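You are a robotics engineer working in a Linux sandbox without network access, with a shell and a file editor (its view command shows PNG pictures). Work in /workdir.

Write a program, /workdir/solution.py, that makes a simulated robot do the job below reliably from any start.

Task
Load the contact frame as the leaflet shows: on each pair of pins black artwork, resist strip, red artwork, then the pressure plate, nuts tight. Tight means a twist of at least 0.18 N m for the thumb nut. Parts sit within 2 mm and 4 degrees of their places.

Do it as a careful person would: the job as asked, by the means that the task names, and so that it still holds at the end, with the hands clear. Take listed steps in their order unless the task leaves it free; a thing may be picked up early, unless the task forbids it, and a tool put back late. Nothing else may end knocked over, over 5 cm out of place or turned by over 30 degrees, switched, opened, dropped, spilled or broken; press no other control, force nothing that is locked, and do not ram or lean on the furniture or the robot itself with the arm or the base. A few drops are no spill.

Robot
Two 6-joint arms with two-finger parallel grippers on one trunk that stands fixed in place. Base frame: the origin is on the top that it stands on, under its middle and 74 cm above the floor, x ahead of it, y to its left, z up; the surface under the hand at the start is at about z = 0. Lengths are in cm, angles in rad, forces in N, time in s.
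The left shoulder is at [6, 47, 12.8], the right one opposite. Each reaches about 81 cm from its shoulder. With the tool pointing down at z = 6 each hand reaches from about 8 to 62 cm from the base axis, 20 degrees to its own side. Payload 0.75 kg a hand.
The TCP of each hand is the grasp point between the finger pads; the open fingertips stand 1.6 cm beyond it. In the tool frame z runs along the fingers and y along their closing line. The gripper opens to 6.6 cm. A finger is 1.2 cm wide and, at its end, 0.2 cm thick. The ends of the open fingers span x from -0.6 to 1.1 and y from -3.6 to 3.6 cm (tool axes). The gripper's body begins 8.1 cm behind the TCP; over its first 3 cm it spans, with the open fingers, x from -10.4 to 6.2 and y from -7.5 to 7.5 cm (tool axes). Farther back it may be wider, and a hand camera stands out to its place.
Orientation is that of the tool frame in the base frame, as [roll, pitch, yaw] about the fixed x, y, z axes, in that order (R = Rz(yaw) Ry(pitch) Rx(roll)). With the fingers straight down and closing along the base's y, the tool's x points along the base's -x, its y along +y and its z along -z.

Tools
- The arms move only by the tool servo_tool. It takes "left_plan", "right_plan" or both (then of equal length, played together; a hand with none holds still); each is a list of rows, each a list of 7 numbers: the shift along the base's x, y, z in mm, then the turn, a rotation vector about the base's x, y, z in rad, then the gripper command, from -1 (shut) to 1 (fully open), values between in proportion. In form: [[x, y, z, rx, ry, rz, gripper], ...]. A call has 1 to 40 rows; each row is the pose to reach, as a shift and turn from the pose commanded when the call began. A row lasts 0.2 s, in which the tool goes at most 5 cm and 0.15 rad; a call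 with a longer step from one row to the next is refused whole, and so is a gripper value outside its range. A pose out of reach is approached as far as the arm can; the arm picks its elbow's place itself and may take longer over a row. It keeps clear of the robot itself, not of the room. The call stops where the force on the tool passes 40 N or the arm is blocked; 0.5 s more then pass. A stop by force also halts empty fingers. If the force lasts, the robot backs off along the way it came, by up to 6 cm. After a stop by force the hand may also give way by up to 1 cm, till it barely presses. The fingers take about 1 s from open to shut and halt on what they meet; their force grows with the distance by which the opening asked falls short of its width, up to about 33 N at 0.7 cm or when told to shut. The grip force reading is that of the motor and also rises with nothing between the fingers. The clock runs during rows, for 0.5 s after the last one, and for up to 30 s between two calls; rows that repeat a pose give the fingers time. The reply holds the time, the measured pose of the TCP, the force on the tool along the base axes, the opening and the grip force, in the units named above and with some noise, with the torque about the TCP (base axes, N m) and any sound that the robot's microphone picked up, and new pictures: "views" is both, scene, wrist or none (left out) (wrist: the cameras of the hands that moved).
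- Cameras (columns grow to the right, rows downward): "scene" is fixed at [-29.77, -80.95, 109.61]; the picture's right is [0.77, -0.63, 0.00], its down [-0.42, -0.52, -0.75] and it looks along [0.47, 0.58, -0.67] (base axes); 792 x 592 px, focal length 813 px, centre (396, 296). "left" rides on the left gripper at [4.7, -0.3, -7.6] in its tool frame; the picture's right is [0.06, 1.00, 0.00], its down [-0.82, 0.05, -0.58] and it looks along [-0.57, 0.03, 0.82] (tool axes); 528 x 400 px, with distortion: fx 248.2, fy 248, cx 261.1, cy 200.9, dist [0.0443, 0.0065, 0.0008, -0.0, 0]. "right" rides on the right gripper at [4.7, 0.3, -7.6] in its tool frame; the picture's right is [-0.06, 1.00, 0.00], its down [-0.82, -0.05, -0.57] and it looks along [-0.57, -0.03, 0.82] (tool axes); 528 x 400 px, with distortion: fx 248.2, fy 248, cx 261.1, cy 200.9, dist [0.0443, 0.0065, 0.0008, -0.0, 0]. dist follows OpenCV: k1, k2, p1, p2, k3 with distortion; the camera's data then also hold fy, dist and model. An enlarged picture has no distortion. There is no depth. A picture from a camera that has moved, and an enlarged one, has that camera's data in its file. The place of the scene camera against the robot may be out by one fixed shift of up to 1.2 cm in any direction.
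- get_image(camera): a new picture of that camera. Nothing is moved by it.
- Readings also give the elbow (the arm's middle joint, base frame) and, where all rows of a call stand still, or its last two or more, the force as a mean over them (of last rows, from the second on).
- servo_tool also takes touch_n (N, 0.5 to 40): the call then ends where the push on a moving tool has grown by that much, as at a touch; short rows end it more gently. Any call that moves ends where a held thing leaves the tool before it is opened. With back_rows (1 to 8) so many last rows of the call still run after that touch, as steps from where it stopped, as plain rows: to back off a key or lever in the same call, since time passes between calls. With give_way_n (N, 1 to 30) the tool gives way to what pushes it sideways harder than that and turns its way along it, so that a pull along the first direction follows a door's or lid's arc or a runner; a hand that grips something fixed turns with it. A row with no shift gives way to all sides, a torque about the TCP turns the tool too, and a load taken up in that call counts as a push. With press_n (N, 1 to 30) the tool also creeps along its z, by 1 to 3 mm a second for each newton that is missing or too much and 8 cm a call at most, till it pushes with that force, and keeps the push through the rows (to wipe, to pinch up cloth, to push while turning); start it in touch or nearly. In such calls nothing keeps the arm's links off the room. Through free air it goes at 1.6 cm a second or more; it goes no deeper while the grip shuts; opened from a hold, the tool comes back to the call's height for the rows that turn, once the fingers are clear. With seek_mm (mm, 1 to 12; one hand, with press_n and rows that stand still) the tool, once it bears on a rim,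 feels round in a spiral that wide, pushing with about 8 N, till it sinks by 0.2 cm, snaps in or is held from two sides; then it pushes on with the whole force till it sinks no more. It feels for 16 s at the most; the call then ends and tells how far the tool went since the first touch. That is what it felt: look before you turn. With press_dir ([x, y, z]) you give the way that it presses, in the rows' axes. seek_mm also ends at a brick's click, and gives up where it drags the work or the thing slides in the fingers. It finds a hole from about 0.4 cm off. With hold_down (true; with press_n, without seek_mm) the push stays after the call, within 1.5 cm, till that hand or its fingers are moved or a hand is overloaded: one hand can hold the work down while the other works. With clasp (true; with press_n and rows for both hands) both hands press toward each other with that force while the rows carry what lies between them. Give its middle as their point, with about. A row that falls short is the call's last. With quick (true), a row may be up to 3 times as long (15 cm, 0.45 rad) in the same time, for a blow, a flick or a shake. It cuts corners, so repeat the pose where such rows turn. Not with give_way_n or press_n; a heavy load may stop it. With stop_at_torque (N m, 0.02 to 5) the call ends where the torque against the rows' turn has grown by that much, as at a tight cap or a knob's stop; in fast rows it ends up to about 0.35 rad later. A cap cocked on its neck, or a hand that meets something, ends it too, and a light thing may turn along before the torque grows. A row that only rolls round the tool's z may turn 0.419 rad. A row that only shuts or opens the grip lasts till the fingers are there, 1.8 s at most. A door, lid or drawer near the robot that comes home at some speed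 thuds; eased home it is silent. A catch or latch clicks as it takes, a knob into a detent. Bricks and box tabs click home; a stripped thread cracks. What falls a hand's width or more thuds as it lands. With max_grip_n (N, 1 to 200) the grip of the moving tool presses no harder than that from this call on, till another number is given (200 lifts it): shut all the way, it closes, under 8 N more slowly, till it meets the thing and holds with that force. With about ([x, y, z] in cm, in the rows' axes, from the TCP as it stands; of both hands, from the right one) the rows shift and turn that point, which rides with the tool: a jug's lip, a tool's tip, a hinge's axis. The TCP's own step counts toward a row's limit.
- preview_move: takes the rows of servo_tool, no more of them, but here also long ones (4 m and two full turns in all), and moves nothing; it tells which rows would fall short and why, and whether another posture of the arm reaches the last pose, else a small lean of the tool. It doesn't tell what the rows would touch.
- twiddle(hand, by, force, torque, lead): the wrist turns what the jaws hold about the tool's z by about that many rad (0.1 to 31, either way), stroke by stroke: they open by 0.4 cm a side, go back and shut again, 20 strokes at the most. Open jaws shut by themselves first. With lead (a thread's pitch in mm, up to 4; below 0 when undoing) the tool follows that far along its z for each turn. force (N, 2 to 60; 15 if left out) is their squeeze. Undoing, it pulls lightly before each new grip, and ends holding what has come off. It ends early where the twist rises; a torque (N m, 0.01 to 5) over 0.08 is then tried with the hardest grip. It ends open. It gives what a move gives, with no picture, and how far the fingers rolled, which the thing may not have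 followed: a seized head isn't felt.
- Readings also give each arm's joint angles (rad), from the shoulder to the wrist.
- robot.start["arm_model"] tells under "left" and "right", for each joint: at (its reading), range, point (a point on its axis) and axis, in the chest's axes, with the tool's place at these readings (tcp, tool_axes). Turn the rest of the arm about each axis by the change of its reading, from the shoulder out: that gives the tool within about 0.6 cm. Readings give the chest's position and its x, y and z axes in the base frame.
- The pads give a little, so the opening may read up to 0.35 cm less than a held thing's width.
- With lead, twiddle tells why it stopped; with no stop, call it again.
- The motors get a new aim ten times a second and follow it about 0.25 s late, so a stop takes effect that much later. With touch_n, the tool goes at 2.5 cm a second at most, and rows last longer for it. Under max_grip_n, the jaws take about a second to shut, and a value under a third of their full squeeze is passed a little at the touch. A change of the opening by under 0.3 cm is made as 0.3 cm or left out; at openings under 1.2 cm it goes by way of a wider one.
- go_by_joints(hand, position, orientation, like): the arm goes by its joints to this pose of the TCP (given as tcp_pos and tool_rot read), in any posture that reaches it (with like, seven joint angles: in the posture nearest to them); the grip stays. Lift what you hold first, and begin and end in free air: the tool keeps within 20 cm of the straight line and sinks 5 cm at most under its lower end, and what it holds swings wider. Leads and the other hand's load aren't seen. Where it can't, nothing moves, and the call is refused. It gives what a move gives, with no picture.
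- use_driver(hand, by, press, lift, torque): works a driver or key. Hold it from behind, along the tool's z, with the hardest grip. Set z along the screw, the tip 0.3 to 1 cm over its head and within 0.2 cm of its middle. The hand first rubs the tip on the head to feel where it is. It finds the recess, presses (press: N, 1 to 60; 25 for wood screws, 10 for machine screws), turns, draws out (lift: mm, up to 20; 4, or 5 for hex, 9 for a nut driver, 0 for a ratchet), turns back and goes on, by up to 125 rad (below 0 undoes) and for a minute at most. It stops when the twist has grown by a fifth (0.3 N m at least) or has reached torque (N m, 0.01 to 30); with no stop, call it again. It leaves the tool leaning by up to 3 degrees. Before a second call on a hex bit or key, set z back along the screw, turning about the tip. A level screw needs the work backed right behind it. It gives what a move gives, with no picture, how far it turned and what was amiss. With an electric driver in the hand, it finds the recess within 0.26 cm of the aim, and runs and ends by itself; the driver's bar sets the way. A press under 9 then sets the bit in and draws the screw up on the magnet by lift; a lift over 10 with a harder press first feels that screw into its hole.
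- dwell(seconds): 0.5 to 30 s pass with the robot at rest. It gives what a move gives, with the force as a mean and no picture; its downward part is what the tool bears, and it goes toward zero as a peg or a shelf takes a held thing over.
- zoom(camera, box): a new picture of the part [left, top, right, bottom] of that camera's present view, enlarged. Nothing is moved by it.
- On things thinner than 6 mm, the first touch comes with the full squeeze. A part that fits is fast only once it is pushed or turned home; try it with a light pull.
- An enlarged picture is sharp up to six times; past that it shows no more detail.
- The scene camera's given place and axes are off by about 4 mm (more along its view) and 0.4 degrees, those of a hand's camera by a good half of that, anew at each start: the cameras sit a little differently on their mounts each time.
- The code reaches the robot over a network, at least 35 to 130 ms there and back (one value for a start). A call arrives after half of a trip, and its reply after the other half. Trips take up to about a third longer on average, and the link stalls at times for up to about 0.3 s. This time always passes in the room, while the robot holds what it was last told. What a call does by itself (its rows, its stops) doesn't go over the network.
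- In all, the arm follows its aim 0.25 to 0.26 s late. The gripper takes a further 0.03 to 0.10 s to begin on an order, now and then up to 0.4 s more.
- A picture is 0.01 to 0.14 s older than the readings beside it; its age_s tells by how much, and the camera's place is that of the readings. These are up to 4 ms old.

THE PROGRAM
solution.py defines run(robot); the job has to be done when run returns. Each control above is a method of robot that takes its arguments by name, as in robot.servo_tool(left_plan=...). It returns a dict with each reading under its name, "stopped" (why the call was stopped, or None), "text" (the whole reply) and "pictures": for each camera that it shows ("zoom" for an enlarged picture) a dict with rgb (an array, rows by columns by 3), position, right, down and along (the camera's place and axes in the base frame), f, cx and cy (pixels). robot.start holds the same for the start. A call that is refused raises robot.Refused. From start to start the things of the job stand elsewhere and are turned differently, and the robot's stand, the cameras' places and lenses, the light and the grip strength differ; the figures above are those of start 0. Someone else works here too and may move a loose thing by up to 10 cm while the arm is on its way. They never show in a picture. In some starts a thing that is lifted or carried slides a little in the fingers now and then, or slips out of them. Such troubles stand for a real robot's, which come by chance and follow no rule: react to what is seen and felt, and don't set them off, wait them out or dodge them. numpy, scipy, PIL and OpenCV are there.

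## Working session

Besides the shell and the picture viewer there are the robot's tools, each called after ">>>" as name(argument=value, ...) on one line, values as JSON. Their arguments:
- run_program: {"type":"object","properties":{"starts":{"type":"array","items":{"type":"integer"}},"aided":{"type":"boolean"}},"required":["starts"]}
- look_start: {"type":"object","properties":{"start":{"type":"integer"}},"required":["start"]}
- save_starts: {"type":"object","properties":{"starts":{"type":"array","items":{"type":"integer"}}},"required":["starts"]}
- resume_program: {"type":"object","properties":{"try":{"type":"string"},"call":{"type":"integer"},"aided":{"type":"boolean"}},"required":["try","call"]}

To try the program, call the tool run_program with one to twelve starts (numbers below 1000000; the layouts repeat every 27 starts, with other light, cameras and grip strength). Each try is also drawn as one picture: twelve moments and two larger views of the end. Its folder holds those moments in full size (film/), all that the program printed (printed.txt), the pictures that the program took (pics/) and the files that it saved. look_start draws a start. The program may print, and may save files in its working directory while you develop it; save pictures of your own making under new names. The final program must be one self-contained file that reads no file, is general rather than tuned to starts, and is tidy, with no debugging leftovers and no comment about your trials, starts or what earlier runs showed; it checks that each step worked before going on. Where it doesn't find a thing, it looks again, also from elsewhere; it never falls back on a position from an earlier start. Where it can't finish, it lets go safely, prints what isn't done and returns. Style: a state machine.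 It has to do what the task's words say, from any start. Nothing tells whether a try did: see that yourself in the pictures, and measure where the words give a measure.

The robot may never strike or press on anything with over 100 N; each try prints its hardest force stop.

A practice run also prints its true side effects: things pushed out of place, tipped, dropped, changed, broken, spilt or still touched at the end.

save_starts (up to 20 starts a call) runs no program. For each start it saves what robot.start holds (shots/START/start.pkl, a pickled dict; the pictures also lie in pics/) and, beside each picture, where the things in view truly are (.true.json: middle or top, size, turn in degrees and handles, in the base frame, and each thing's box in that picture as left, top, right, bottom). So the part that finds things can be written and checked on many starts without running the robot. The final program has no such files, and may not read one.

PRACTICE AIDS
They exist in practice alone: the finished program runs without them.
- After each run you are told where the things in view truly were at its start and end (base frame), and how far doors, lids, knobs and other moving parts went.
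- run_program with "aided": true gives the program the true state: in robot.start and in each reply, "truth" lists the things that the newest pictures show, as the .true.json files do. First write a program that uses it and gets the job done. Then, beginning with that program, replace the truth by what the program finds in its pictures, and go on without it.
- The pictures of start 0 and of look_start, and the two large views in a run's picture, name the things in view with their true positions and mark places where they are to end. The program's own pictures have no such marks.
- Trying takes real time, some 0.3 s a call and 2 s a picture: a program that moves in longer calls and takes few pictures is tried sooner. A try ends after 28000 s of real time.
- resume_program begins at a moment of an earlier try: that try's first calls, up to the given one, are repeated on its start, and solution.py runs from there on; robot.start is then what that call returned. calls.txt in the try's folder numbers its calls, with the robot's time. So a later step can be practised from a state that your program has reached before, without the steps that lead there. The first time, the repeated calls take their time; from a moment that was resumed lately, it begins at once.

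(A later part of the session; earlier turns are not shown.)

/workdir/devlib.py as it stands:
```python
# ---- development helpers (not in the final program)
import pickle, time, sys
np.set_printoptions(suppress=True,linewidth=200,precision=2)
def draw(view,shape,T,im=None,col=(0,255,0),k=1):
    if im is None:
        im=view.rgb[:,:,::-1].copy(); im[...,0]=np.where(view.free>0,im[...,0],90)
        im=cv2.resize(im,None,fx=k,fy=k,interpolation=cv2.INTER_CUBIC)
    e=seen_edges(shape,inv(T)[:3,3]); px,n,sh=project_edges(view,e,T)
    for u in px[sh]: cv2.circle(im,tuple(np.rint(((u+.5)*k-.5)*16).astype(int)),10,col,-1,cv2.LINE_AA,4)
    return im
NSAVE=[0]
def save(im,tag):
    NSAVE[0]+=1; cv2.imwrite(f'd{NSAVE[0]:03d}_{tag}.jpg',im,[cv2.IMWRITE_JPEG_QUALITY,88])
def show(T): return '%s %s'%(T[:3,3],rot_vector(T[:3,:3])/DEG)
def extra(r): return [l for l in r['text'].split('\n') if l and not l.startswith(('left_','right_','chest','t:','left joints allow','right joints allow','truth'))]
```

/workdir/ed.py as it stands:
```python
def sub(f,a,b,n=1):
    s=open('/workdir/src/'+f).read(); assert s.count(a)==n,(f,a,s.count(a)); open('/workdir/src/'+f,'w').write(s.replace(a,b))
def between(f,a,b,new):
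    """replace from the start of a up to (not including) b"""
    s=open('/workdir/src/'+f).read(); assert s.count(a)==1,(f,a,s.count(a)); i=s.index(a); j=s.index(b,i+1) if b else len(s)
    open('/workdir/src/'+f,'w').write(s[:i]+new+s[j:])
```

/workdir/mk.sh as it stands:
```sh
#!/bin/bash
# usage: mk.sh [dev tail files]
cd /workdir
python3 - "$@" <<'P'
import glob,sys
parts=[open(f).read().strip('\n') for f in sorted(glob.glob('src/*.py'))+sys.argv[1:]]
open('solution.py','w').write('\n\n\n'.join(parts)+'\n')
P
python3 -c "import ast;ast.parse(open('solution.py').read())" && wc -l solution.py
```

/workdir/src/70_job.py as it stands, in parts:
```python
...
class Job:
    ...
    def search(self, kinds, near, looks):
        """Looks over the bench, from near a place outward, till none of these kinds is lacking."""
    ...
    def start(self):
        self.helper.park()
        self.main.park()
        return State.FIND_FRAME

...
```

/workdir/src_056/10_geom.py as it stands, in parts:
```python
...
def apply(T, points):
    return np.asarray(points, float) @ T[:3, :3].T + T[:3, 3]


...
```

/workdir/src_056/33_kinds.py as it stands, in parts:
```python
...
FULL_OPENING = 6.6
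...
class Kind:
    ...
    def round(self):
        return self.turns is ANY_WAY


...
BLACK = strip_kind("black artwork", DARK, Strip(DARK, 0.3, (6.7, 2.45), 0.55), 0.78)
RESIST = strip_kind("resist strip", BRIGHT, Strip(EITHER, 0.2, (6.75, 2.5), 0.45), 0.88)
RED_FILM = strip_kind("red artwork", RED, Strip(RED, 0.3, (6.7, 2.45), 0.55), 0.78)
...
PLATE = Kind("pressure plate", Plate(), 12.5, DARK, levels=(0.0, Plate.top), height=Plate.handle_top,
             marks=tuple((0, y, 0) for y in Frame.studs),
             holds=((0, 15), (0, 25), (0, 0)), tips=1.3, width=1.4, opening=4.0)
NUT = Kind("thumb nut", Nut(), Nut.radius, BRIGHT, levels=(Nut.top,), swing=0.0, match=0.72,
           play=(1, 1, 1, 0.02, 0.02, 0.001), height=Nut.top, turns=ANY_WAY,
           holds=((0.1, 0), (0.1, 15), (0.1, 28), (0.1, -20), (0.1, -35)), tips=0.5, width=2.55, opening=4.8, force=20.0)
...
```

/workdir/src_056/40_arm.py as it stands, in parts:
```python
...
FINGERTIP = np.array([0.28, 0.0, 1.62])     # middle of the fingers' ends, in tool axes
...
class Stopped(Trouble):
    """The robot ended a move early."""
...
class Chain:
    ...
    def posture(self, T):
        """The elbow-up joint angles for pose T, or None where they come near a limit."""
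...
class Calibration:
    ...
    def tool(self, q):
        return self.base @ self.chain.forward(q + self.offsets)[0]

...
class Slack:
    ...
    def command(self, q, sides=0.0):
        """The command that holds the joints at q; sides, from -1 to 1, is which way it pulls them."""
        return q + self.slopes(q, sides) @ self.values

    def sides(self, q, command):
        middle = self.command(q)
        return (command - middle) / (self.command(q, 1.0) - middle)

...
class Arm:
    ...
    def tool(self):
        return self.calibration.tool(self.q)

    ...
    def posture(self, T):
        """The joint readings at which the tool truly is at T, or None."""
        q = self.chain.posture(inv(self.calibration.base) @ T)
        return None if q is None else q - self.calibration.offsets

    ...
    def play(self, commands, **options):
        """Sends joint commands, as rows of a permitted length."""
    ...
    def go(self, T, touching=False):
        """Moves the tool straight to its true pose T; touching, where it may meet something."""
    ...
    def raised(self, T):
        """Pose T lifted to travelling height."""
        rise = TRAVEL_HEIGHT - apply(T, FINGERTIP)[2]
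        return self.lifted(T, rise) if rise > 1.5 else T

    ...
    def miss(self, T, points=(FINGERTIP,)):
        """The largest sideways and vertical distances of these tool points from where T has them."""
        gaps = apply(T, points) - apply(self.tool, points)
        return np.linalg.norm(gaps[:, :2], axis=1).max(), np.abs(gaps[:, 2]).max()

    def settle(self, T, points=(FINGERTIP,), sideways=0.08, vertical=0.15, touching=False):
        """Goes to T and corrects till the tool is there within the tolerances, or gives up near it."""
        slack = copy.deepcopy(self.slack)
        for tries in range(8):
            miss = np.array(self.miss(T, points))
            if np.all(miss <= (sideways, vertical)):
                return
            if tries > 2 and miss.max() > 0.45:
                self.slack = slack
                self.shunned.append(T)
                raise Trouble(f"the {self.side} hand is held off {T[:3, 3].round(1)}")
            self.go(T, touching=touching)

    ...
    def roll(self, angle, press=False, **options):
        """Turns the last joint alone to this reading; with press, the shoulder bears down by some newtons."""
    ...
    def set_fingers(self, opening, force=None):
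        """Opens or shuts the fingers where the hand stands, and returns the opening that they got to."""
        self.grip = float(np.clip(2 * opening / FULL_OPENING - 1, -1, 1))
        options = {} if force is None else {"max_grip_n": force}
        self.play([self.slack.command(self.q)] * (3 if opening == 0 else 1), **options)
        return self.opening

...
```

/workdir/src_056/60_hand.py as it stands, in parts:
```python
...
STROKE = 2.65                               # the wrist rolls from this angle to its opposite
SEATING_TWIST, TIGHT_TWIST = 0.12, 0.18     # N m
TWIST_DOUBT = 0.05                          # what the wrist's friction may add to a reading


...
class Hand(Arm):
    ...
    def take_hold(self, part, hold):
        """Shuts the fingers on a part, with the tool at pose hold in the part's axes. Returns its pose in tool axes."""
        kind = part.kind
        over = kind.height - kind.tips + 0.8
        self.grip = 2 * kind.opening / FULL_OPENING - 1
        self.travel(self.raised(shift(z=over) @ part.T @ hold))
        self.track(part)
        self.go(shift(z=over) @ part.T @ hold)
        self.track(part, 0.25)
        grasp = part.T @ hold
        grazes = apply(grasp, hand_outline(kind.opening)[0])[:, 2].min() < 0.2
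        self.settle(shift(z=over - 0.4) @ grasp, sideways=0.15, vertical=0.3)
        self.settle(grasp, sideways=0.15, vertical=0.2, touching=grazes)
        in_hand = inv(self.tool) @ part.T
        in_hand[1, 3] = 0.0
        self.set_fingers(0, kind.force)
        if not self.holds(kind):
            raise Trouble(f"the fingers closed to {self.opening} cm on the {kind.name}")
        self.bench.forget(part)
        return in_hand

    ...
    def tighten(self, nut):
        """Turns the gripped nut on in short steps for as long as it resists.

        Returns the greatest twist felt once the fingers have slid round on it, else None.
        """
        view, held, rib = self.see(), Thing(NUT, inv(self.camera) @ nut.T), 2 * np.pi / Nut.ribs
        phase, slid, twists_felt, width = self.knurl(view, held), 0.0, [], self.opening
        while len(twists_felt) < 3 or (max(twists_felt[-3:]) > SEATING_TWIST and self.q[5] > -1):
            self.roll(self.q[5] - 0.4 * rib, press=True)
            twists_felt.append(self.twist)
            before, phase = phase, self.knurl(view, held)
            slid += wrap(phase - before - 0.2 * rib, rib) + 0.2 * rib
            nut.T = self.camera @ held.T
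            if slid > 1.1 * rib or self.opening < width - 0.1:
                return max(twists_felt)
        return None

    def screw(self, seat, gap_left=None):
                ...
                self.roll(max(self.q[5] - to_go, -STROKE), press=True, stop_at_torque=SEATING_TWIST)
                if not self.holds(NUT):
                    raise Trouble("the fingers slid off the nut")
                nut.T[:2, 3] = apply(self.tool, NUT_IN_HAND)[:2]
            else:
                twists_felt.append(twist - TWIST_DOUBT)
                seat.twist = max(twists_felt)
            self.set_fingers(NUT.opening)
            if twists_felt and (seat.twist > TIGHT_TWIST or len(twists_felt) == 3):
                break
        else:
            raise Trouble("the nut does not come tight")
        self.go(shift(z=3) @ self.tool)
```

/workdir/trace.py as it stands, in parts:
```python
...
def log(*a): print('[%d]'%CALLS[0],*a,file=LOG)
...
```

```bash
cd /workdir && cat > /tmp/e.py <<'E'
from ed import *
sub('60_hand.py','''SEATING_TWIST, TIGHT_TWIST = 0.12, 0.18     # N m
''','''SEATING_TWIST, TIGHT_TWIST = 0.12, 0.18     # N m
AMPLE_TWIST, MOST_TWIST = 0.24, 0.48        # what is aimed at, and what is not to be passed
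''')
sub('60_hand.py','''        Returns the greatest twist felt once the fingers have slid round on it, else None.
''','''        Returns the greatest twist felt once it is very tight or the fingers have slid round on it, else None.
''')
sub('60_hand.py','''        while len(twists_felt) < 3 or (max(twists_felt[-3:]) > SEATING_TWIST and self.q[5] > -1):
            self.roll(self.q[5] - 0.4 * rib, press=True)
''','''        lowest = self.tool[2, 3] - 0.12
        while len(twists_felt) < 3 or (max(twists_felt[-3:]) > SEATING_TWIST and self.q[5] > -1):
            self.roll(self.q[5] - 0.4 * rib, press=self.tool[2, 3] > lowest)
''')
sub('60_hand.py','''            if slid > 1.1 * rib or self.opening < width - 0.1:
''','''            if slid > 1.1 * rib or self.opening < width - 0.1 or self.twist > MOST_TWIST:
''')
sub('60_hand.py','''(seat.twist > TIGHT_TWIST or len''','''(seat.twist > AMPLE_TWIST or len''')
E
PYTHONPATH=. python3 /tmp/e.py; for s in 70 74 63; do grep -n "TROUBLE" -B12 -A14 runs/057_start$s/log.txt | grep -v "preview" | cut -c1-190; echo; done
```

```text
248-[410]    fit d087 Strip s0.76 v1.00 d14 [-0.06  0.01 -0.06] [-0.85 -0.7   0.02]
249-[410] FIND_PART t=448 left ('red artwork', (0, 5.0, 2.9)) 
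250-[410] PICK t=448 left ('red artwork', (0, 5.0, 2.9)) red artwork(51.6,-7.9,1.40|89)
251-[411]    first_allowed left n6 k0 cost3.4 tips[51.7 -2.7  1. ] head89 lean30
252-[415]    fit d088 Strip s0.93 v0.76 d19 [-0.24  0.03 -0.18] [-1.23  1.17 -0.14]
253-[418]    fit d089 Strip s0.91 v0.55 d13 [-0.04 -0.03 -0.15] [ 0.18 -0.44  0.01]
254-[422]    settle RAISED the left hand is held off [51.7 -1.8  3.4]
255-[422]       go [ 0.11 -0.03  0.41] dq[-1.2 -5.2 -1.8  1.7  0.4 -6.4] lead[ -4.3 -63.5  28.4  15.6 -23.8 -15.5] q[0.72 0.9  0.86 0.47 1.   2.12]
256-[422]       go [-0.09  0.13 -0.53] dq[-0.2  7.2  1.  -2.   2.6  0. ] lead[  1.9 -16.6  26.   13.1 -24.2 -13.5] q[0.73 0.92 0.86 0.47 1.   2.12]
257-[422]       go [ 0.2  -0.29  0.41] dq[  1.    3.  -16.3   0.7   0.7   4.1] lead[ -0.8 -71.1  27.6  16.6 -24.7 -18.7] q[0.73 0.91 0.84 0.47 1.   2.13]
258-[422]       go [ 0.18 -0.18  0.5 ] dq[  1.   -2.  -11.   -3.8   1.    3.6] lead[ -5.6 -66.9  37.2  15.7 -25.1 -21.9] q[0.73 0.91 0.85 0.46 1.   2.13]
259-[422] RECOVER t=462 left ('red artwork', (0, 5.0, 2.9)) red artwork(51.6,-8.0,1.40|89)
260:[422] TROUBLE the left hand is held off [51.7 -1.8  3.4]
261-[424] FIND_PART t=464 left ('red artwork', (0, 5.0, 2.9)) 
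262-[425]    first_allowed left n3 k0 cost2.7 tips[44.3  3.9 16.7] head-60 lean-25
263-[429]    things red artwork(51.6,-8.0,1.40|89)
264-[429] PICK t=473 left ('red artwork', (0, 5.0, 2.9)) red artwork(51.6,-8.0,1.40|89)
265-[430]    first_allowed left n6 k0 cost6.0 tips[51.7 -6.   0.7] head84 lean30
266-[432]    first_allowed right n15 k0 cost1.4 tips[ 49.6 -12.   22.8] head-120 lean28
267-[435]    fit d090 Strip s0.92 v1.00 d33 [ 0. -0. -0.] [-0.54 -0.01 -0.01]
268-[436]    first_allowed right n14 k0 cost1.3 tips[49.5 -8.   9. ] head-180 lean28
269-[440]    fit d091 Strip s0.90 v0.78 d17 [ 0.  0. -0.] [-0.12  0.02 -0.  ]
270-[441]    first_allowed right n13 k0 cost3.7 tips[50.3 -8.8  9.2] head30 lean-8
271-[444]    fit d092 Strip s0.92 v0.94 d18 [0.   0.   0.01] [ 0.06  0.04 -0.02]
272-[445]    first_allowed right n12 k0 cost1.3 tips[ 51.6 -10.1   9. ] head-90 lean28
273-[448]    fit d093 Strip s0.93 v1.00 d18 [ 0.02  0.07 -0.07] [-2.38 -0.74  0.01]
274-[449]    first_allowed right n11 k0 cost3.4 tips[51.5 -8.2  9.4] head-120 lean10

318-[497]    settle miss 0.05 0.03
319-[498]    settle miss 0.08 0.01
320-[499]    set_fingers (0, 20.0) -> 2.51 tips[ 8.87 10.31  0.47]
321-[505]    fit d110 Nut s0.95 v1.00 d11 [-0.    0.03 -0.04] [0.91 0.23 0.  ]
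322-[505] PLACE t=540 left ('thumb nut', (0, -10.0, 4.0)) 
323-[506]    first_allowed left n23 k0 cost0.1 tips[31.7 10.4  5.1] head-31 lean28
324-[511]    fit d111 Nut s0.82 v1.00 d11 [ 0.02 -0.06  0.1 ] [-1.71 -0.7  -0.01]
325-[511]    fit d112 Frame s0.74 v0.49 d24 [-0.01 -0.01  0.05] [-0.01 -0.05  0.05]
326-[515]    fit d113 Nut s0.90 v1.00 d11 [-0.01 -0.03  0.04] [-1.23  0.54  0.01]
327-[515]    fit d114 Frame s0.54 v0.15 d20 [0.   0.06 0.  ] [-0.03 -0.   -0.11]
328-[515]    sight RAISED the contact frame is not seen at [31.8 20.3  0. ]
329-[515] RECOVER t=549 left ('thumb nut', (0, -10.0, 4.0)) 
330:[515] TROUBLE the contact frame is not seen at [31.8 20.3  0. ]
331-[516] FIND_FRAME t=551 left ('thumb nut', (0, -10.0, 4.0)) 
332-[517]    first_allowed left n35 k0 cost0.2 tips[31.7 20.3 22. ] head0 lean15
333-[521] PLACE t=555 left ('thumb nut', (0, -10.0, 4.0)) 
334-[522]    first_allowed left n23 k0 cost0.1 tips[31.8 10.5  5. ] head-74 lean27
335-[526]    fit d115 Nut s0.77 v1.00 d10 [ 0.08 -0.04  0.01] [-1.74 -3.42 -0.02]
336-[526]    fit d116 Frame s0.80 v0.44 d24 [-0.   -0.04  0.02] [ 0.01 -0.02 -0.11]
337-[530]    fit d117 Nut s0.89 v1.00 d10 [-0.03 -0.    0.02] [0.25 1.88 0.01]
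338-[530]    fit d118 Frame s0.71 v0.36 d20 [0.01 0.03 0.05] [ 0.01 -0.04  0.09]
339-[531]    settle miss 0.06 0.04
340-[532]    dip 0.96 mark[[-0.09, -9.93, 4.72]]
341-[534]    set_fingers (3.75,) -> 3.72 tips[31.77 10.52  5.02]
342-[535] CHECK t=570 left ('thumb nut', (0, -10.0, 4.0)) 
343-[538]    fit d119 Nut s0.84 v1.00 d14 [-0.03  0.    0.02] [ 0.01 -0.45 -0.  ]
344-[538]    sight nut at [31.77 10.31  4.67]

293-[496] PICK t=572 right ('red artwork', (0, 5.0, 2.9)) red artwork(37.0,-6.2,1.40|-100)
294-[499]    first_allowed left n14 k0 cost1.5 tips[36.6 -8.2  1. ] head80 lean30
295-[502]    fit d100 Strip s0.92 v1.00 d18 [ 0.38 -0.16 -0.09] [ 0.69 -0.19  0.52]
296-[505]    fit d101 Strip s0.88 v1.00 d11 [-0.04 -0.   -0.05] [ 0.27 -0.25 -0.05]
297-[505]    settle miss 0.15 0.30
298-[506]    settle miss 0.10 0.05
299-[507]    set_fingers (0, 15.0) -> 4.94 tips[36.53 -8.62  1.47]
300-[512]    fit d102 Strip s0.81 v0.91 d10 [-0.12 -0.02 -0.51] [-0.09 -0.07  0.57]
301-[512] PLACE t=591 left ('red artwork', (0, 5.0, 2.9)) 
302-[513]    first_allowed left n2 k0 cost1.0 tips[28.2 23.9  3.7] head-0 lean30
303-[514] REPLY stopped in row 3 (left hand): the held thing left the tool; the commanded pose is now the measured one []
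304-[514] RECOVER t=593 left ('red artwork', (0, 5.0, 2.9)) 
305:[514] TROUBLE the left hand stopped: stopped in row 3 (left hand): the held thing left the tool; the commanded pose is now the measured one
306-[516]    set_fingers (1.5,) -> 1.49 tips[36.44 -8.71  9.76]
307-[516] FIND_PART t=595 left ('red artwork', (0, 5.0, 2.9)) 
308-[517]    first_allowed left n4 k0 cost1.6 tips[32.1 -3.6 21. ] head150 lean30
309-[521]    things red artwork(36.6,-6.5,1.40|81)
310-[521] PICK t=607 left ('red artwork', (0, 5.0, 2.9)) red artwork(36.6,-6.5,1.40|81)
311-[522]    first_allowed left n12 k0 cost1.6 tips[36.3 -8.5  1. ] head81 lean30
312-[526]    fit d103 Strip s0.92 v1.00 d18 [-0.03  0.02 -0.12] [-1.28  0.32  0.25]
313-[529]    fit d104 Strip s0.88 v1.00 d12 [ 0.04  0.02 -0.03] [-0.3   0.18 -0.13]
314-[530]    settle miss 0.11 0.19
315-[531]    settle miss 0.14 0.11
316-[532]    set_fingers (0, 15.0) -> 4.94 tips[36.31 -8.33  1.2 ]
317-[537]    fit d105 Strip s0.78 v0.90 d10 [ 0.03  0.01 -0.11] [-0.28  0.13  0.08]
318-[537] PLACE t=628 left ('red artwork', (0, 5.0, 2.9)) 
319-[538]    first_allowed left n2 k0 cost1.0 tips[28.4 23.9  3.4] head0 lean30
```

```bash
cd /workdir && cat > rise.py <<'E'
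import sys,re,glob,numpy as np
L=[]
for r in sys.argv[1:]:
  for f in sorted(glob.glob(f'runs/{r}_start*/log.txt')):
    ls=[l for l in open(f) if 'preview' not in l]
    tgt=None
    for i,l in enumerate(ls):
        m=re.search(r'first_allowed (\w+) .* tips\[\s*(\S+)\s+(\S+)\s+([\d.-]+)\s*\] head(\S+) lean(\S+)',l)
        if m: tgt=m
        m=re.search(r'\[(\d+)\] +set_fingers \(0, 15.0\) -> (\S+) tips\[\s*(\S+)\s+(\S+)\s+([\d.-]+)',l)
        if m:
            fit=next((x for x in ls[i+1:i+3] if 'fit' in x),'')
            st=next(x for x in ls[i-1::-1] if 'settle' in x)
            L.append((float(m[5])-float(tgt[4]),f.split('/')[1],m[1],tgt[1],tgt[2],tgt[3],tgt[4],tgt[6],st.split('miss')[-1].strip(),fit.strip()[-45:]))
L.sort(); d=np.array([x[0] for x in L]); print(len(L),np.percentile(d,[1,10,50,90,99]))
for x in L[-12:]: print('%.2f'%x[0],*x[1:])
E
python3 rise.py 053 056 057
```

```text
167 [-0.3268 -0.16   -0.03    0.204   0.4436]
0.25 053_start46 445 left 50.1 -2.8 0.7 30 0.21 0.32 0 d10 [ 0.22  0.06 -0.02] [-1.01 -0.24 -2.14]
0.25 057_start65 330 left 26.5 -0.4 0.7 20 0.05 0.22 0 d10 [-0.11 -0.03 -0.04] [ 0.23 -0.25  1.47]
0.27 056_start33 309 left 43. -6. 0.7 30 0.14 0.36 0 d10 [ 0.03 -0.03 -0.04] [ 1.07 -0.06 -1.38]
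0.28 053_start27 306 left 38.2 -9.1 1. 30 0.02 0.01 0 d10 [ 0.09  0.03 -0.27] [ 0.07 -0.19  0.6 ]
0.28 057_start59 314 left 27.5 -1.5 0.7 20 0.10 0.26 8 v0.90 d10 [0.   0.01 0.03] [0.21 0.19 0.99]
0.28 057_start66 426 left 48.8 -4.5 0.7 30 0.21 0.34 0 d10 [ 0.13  0.07 -0.01] [-0.96 -0.32 -2.09]
0.29 057_start69 421 left 39.4 -8.2 1. 30 0.02 0.08 1 d10 [ 0.08  0.01 -0.24] [-0.65  0.17  0.23]
0.31 053_start44 472 left 44.5 -6.6 0.7 30 0.09 0.32 0 d10 [ 0.05 -0.07 -0.11] [ 0.38 -0.08 -1.58]
0.38 057_start59 428 left 42.2 -9. 0.7 30 0.12 0.34 0 d10 [ 0.03 -0.06 -0.14] [ 1.62  0.18 -1.19]
0.43 057_start62 438 left 48.1 -7. 0.7 30 0.21 0.30 89 d9 [-0.11 -0.08 -0.06] [ 1.11  0.59 -2.12]
0.47 057_start63 507 left 36.6 -8.2 1. 30 0.10 0.05 1 d10 [-0.12 -0.02 -0.51] [-0.09 -0.07  0.57]
0.51 057_start55 374 left 33.3 5.9 0.4 17 0.06 0.21 4 d10 [-0.07 -0.03 -0.02] [-0.78  0.05  0.56]
```

```bash
cd /workdir && sed -n 505,509p runs/057_start63/calls.txt; cat > solution.py <<'E'
def p(r): print(r['left_tcp_pos'],r['left_joint angles'],r['left_opening'],r['left_wrist_force'])
def run(robot):
    p(robot.start)
    if robot.start['left_opening']>6:
        p(robot.servo_tool(left_plan=[[0,0,0,0,0,0,1]]*3))
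        p(robot.servo_tool(left_plan=[[0,0,0,0,0,0,-1]]*3,max_grip_n=15))
E
```

```text
505 585.6 s get_image
506 586.4 s servo_tool
507 587.5 s servo_tool
508 588.3 s servo_tool
509 589.0 s servo_tool
```

>>> resume_program(try="057_start63", call=506, aided=true)

```text
start 63: the program ran to its end; ended at 589 s after 2 calls; force stops 0; side effects: frame top is still touched; picture: runs/058_start63/film.png
truly, at the start (base frame, cm): register pin middle [25.0, 50.9, 2.1], turned 77.0 degrees; register pin middle [24.1, 47.0, 2.1], turned 77.0 degrees; register pin middle [23.2, 43.1, 2.1], turned 77.0 degrees; register pin middle [22.3, 39.2, 2.1], turned 77.0 degrees; bottom artwork middle [34.3, 44.6, 1.6], turned 5.0 degrees; resist strip middle [50.3, 45.9, 1.5], turned 5.0 degrees; top artwork middle [42.3, 45.2, 1.6], turned 5.0 degrees; bottom artwork middle [45.5, -7.5, 1.6], turned -10.0 degrees; resist strip middle [37.7, -6.1, 1.5], turned -10.0 degrees; top artwork middle [53.4, -8.9, 1.6], turned -10.0 degrees; pressure plate middle [47.8, 19.6, 1.7], turned -90.0 degrees; thumb nut middle [13.8, 15.2, 0.8], turned 44.0 degrees; thumb nut middle [24.5, -0.1, 0.8], turned -151.0 degrees; leaflet middle [59.9, -51.0, 13.3], turned -90.0 degrees; spacer sleeve middle [42.5, -33.0, 1.6], turned 90.0 degrees; spacer sleeve middle [36.5, -33.0, 1.6], turned 90.0 degrees
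truly, at the end (base frame, cm): register pin middle [36.6, 24.0, 2.9], turned 34.0 degrees; register pin middle [36.6, 14.0, 2.9], turned 34.0 degrees; register pin middle [25.4, 14.0, 2.9], turned 34.0 degrees; register pin middle [25.4, 24.0, 2.9], turned 57.0 degrees; bottom artwork middle [31.1, 13.9, 2.6], turned 90.0 degrees; resist strip middle [31.0, 23.9, 2.8], turned -90.0 degrees; top artwork middle [31.0, 14.0, 3.1], turned 90.0 degrees; resist strip middle [31.0, 14.0, 2.8], turned -90.0 degrees; top artwork middle [37.4, -6.4, 1.6], turned 170.0 degrees; pressure plate middle [47.8, 19.6, 1.7], turned -90.0 degrees; thumb nut middle [13.8, 15.2, 0.8], turned 44.0 degrees; thumb nut middle [24.5, -0.1, 0.8], turned -151.0 degrees; artwork rest middle [45.5, -7.5, 0.7], turned -100.0 degrees; star nut middle [36.5, -22.0, 1.5], turned -90.0 degrees; star nut middle [42.5, -22.0, 1.5], turned -90.0 degrees; thick washer middle [30.5, -22.0, 1.8], turned 90.0 degrees
[36.81, -7.95, 1.98] [0.96, 0.841, 0.0, 1.038, 0.421, 0.887, 2.122] 6.59 [1.8, -2.8, 4.4]
[36.81, -7.93, 1.91] [0.96, 0.841, 0.0, 1.04, 0.421, 0.883, 2.122] 6.59 [1.5, -2.7, 3.2]
[36.8, -7.92, 1.87] [0.958, 0.841, 0.0, 1.04, 0.422, 0.883, 2.121] 4.94 [-9.9, 12.3, 2.7]
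```

>>> resume_program(try="057_start63", call=507, aided=true)

```text
start 63: the program ran to its end; ended at 588 s after 0 calls; force stops 0; side effects: frame top is still touched; picture: runs/059_start63/film.png
truly, at the start (base frame, cm): register pin middle [25.0, 50.9, 2.1], turned 77.0 degrees; register pin middle [24.1, 47.0, 2.1], turned 77.0 degrees; register pin middle [23.2, 43.1, 2.1], turned 77.0 degrees; register pin middle [22.3, 39.2, 2.1], turned 77.0 degrees; bottom artwork middle [34.3, 44.6, 1.6], turned 5.0 degrees; resist strip middle [50.3, 45.9, 1.5], turned 5.0 degrees; top artwork middle [42.3, 45.2, 1.6], turned 5.0 degrees; bottom artwork middle [45.5, -7.5, 1.6], turned -10.0 degrees; resist strip middle [37.7, -6.1, 1.5], turned -10.0 degrees; top artwork middle [53.4, -8.9, 1.6], turned -10.0 degrees; pressure plate middle [47.8, 19.6, 1.7], turned -90.0 degrees; thumb nut middle [13.8, 15.2, 0.8], turned 44.0 degrees; thumb nut middle [24.5, -0.1, 0.8], turned -151.0 degrees; leaflet middle [59.9, -51.0, 13.3], turned -90.0 degrees; spacer sleeve middle [42.5, -33.0, 1.6], turned 90.0 degrees; spacer sleeve middle [36.5, -33.0, 1.6], turned 90.0 degrees
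truly, at the end (base frame, cm): register pin middle [36.6, 24.0, 2.9], turned 34.0 degrees; register pin middle [36.6, 14.0, 2.9], turned 34.0 degrees; register pin middle [25.4, 14.0, 2.9], turned 34.0 degrees; register pin middle [25.4, 24.0, 2.9], turned 57.0 degrees; resist strip middle [31.0, 23.9, 2.8], turned -90.0 degrees; top artwork middle [31.0, 14.0, 3.1], turned 90.0 degrees; resist strip middle [31.0, 14.0, 2.8], turned -90.0 degrees; top artwork middle [37.5, -6.5, 1.6], turned 171.0 degrees; pressure plate middle [47.8, 19.6, 1.7], turned -90.0 degrees; thumb nut middle [13.8, 15.2, 0.8], turned 44.0 degrees; thumb nut middle [24.5, -0.1, 0.8], turned -151.0 degrees; artwork rest middle [45.5, -7.5, 0.7], turned -100.0 degrees; star nut middle [36.5, -22.0, 1.5], turned -90.0 degrees; star nut middle [42.5, -22.0, 1.5], turned -90.0 degrees; thick washer middle [30.5, -22.0, 1.8], turned 90.0 degrees; thick washer middle [24.5, -22.0, 1.8], turned 90.0 degrees
[36.95, -8.14, 2.51] [0.958, 0.841, 0.0, 1.023, 0.422, 0.895, 2.122] 4.94 [3.5, -4.8, 1.4]
```

```bash
cd /workdir && cat > /tmp/e.py <<'E'
from ed import *
sub('40_arm.py','''        self.play([self.slack.command(self.q)] * (3 if opening == 0 else 1), **options)
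''','''        resting = self.slack.command(self.q)
        self.play([resting] if opening else [(resting + self.command) / 2] * 3, **options)
''')
sub('40_arm.py','''            miss = np.array(self.miss(T, points))
            if np.all(miss <= (sideways, vertical)):
                return
            if tries > 2 and miss.max() > 0.45:
''','''            excess = np.subtract(self.miss(T, points), (sideways, vertical)).max()
            if excess <= 0:
                return
            if tries > 2 and excess > 0.3:
''')
sub('60_hand.py','''sideways=0.15, vertical=0.3)''','''sideways=0.15, vertical=0.5)''')
E
PYTHONPATH=. python3 /tmp/e.py; python3 - <<'E'
import glob,re
n=0;carried={}
for f in sorted(glob.glob('/workdir/runs/*/log.txt')):
    st='';prev=''
    for l in open(f,errors='ignore'):
        m=re.match(r'\[(\d+)\] ([A-Z_]+) t=(\d+) (\w+) (.*)',l)
        if m:
            st=m
            if m[2]=='PLACE': k=m[5].split("'")[1]; carried[k]=carried.get(k,0)+1
        if 'REPLY' in l and 'left the tool' in l: print(f.split('/')[-2],st[2],st[5][:45],'| calls since',int(l[1:l.index(']')])-int(st[1]),re.search(r'row \d+',l) and re.search(r'row \d+',l)[0],'| t',st[3])
print(carried)
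E
```

```text
041_start1 FIND_FRAME ('pressure plate', (0, 0, 3.1999999999999997) | calls since 2 row 20 | t 1020
041_start3 FIND_FRAME ('black artwork', (0, 5.0, 2.4))  | calls since 32 row 11 | t 883
042_start1 PLACE ('black artwork', (0, -5.0, 2.4))  | calls since 2 row 3 | t 252
042_start3 SCREW   | calls since 167 row 1 | t 937
042_start3 SCREW   | calls since 24 row 2 | t 1197
042_start3 SCREW   | calls since 24 row 2 | t 1243
042_start3 SCREW   | calls since 26 row 2 | t 1286
042_start3 SCREW   | calls since 22 row 2 | t 1332
043_start1 PICK ('resist strip', (0, 5.0, 2.6999999999999997) | calls since 14 row 1 | t 351
043_start3 PLACE ('pressure plate', (0, 0, 3.1999999999999997) | calls since 3 row 14 | t 447
043_start3 SCREW   | calls since 20 row 40 | t 1073
043_start7 SCREW   | calls since 16 row 40 | t 1016
044_start8 CALIBRATE   | calls since 222 row 4 | t 1201
049_start14 PICK ('red artwork', (0, 5.0, 2.9)) red artwork(44 | calls since 12 row 1 | t 472
049_start23 PLACE ('red artwork', (0, 5.0, 2.9))  | calls since 2 row 3 | t 418
049_start5 PLACE ('black artwork', (0, 5.0, 2.4))  | calls since 17 row 8 | t 344
053_start44 PLACE ('red artwork', (0, 5.0, 2.9))  | calls since 2 row 3 | t 469
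056_start44 PLACE ('red artwork', (0, 5.0, 2.9))  | calls since 17 row 11 | t 460
057_start55 PLACE ('resist strip', (0, -5.0, 2.6999999999999997 | calls since 3 row 13 | t 369
057_start63 PLACE ('red artwork', (0, 5.0, 2.9))  | calls since 2 row 3 | t 591
{'register pin': 264, 'black artwork': 129, 'resist strip': 118, 'red artwork': 117, 'pressure plate': 56, 'thumb nut': 105}
```

```bash
cd /workdir && cat > slides.py <<'E'
import glob,re,sys
for r in sys.argv[1:]:
  for f in sorted(glob.glob(f'/workdir/runs/{r}_*/log.txt')):
    st=None;out=[]
    for l in open(f,errors='ignore'):
        m=re.match(r'\[(\d+)\] ([A-Z_]+) t=(\d+) (\w+) (.*)',l)
        if m: st=m;first=True
        m=re.search(r'fit d\d+ (HeldPin|Nut|Strip|Plate) s(\S+) v\S+ d\d+ \[(.*?)\] \[(.*?)\]',l)
        if m and st and st[2]=='PLACE' and first:
            first=False
            d=[float(x) for x in m[3].split()]; a=[float(x) for x in m[4].split()]
            if max(map(abs,d))>0.2 or max(map(abs,a[:2]))>4: out.append('%s%s%s'%(m[1],d,[round(x) for x in a]))
        if 'REPLY' in l and 'left the tool' in l: out.append('OUT '+st[5][2:8])
    if out: print(f.split('/')[-2],*out)
E
python3 slides.py 04? 05?
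```

```text
041_start1 OUT pressu
041_start3 Strip[0.0, -0.06, -0.3][12, -4, 1] Strip[-0.38, -0.0, 0.02][9, -7, 2] OUT black 
042_start1 OUT black 
042_start3 Strip[0.05, -0.01, 0.06][4, -1, 0] OUT  OUT  OUT  OUT  OUT 
043_start1 OUT resist Strip[0.02, 0.01, -0.22][0, -4, 0]
043_start14 Plate[0.04, 0.05, -0.33][-1, 5, 0]
043_start3 Strip[-0.24, -0.05, -0.08][11, -4, 0] OUT pressu OUT 
043_start5 Strip[0.03, 0.01, -0.31][0, -5, 0] Strip[0.02, -0.01, -0.23][0, -4, 0]
043_start7 OUT 
044_start8 OUT 
049_start14 OUT red ar
049_start22 Strip[-0.03, -0.01, -0.27][-1, 2, 0]
049_start23 OUT red ar
049_start5 Strip[0.04, 0.1, 0.04][-5, 2, 1] OUT black 
050_start14 Strip[0.02, -0.01, -0.17][0, 5, 0]
050_start5 Strip[0.15, 0.06, -0.06][-10, 5, 0]
052_start39 Strip[0.09, 0.02, -0.21][1, -1, 0]
052_start51 HeldPin[0.11, -0.35, -0.03][-6, -2, 0] HeldPin[0.3, -0.63, -0.09][-10, -5, 0]
053_start44 OUT red ar Plate[0.04, -0.0, -0.49][0, -1, 0]
053_start51 Nut[0.03, -0.09, -0.32][1, 0, 0]
056_start25 Strip[-0.0, 0.0, -0.27][0, -4, 0] Strip[-0.0, -0.02, -0.2][1, 4, 0]
056_start41 Strip[-0.02, 0.01, -0.28][0, 6, 0] Plate[0.05, 0.01, -0.38][0, -1, 0]
056_start44 OUT red ar
056_start52 Strip[-0.02, 0.02, -0.24][0, 6, 1]
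057_start55 OUT resist Plate[0.1, 0.04, -0.31][1, -1, 0]
057_start59 Strip[0.01, 0.05, 0.01][6, -1, 0]
057_start63 OUT red ar
057_start69 Nut[-0.08, 0.18, 0.22][5, 2, 0]
```

```bash
cd /workdir && cat >> trace.py <<'E'
_sf=Arm.set_fingers
def sf(s,opening,force=None):
    a=apply(s.tool,FINGERTIP); sd=s.slack.sides(s.q,s.command); r=_sf(s,opening,force); d=apply(s.tool,FINGERTIP)-a
    if opening==0 and abs(d[2])>0.12: log('   RISE',d,'sides',sd,'fric',(s.slack.values[6:12]*1e3).round(1))
    return r
Arm.set_fingers=sf
E
cat > x_drop.py <<'E'
# ---- injected drops (development only)
_travel=Hand.travel; DROP={'p':0.45,'rng':None,'done':set(),'kinds':(BLACK,RESIST,RED_FILM,PLATE,NUT)}
def travel_(s,T):
    if DROP['rng'] is None: DROP['rng']=np.random.default_rng(int(abs(s.robot.start['left_tcp_pos'][0]*1000+s.robot.start['pictures']['left']['f']*977)))
    rng=DROP['rng']; seat=next((k for k,x in enumerate(s.bench.seats) if not x.filled),None)
    if s.load and s.load.kind in DROP['kinds'] and seat not in DROP['done'] and sys._getframe(1).f_code.co_name=='insert':
        DROP['done'].add(seat)
        if rng.random()<DROP['p']:
            s.go(s.raised(s.tool)); u=max(0,rng.uniform(-0.2,1))
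            a,b=s.q,s.posture(s.raised(T))
            route=s.route(a,b); s.go(s.calibration.tool(route[min(int(u*len(route)),len(route)-1)]))
            at=(s.tool@s.load.T)[:3,3]; s.grip=float(np.clip(2*(s.load.kind.width+1.2)/FULL_OPENING-1,-1,1))
            s.play([s.slack.command(s.q)]*3); s.grip=-1.0; s.play([s.slack.command(s.q)]*3)
            log('INJECTED DROP',s.load.kind.name,at); raise Stopped('dropped at %s'%at.round(0))
    _travel(s,T)
Hand.travel=travel_
E
./mk.sh devlib.py trace.py x_drop.py
```

```text
2051 solution.py
```

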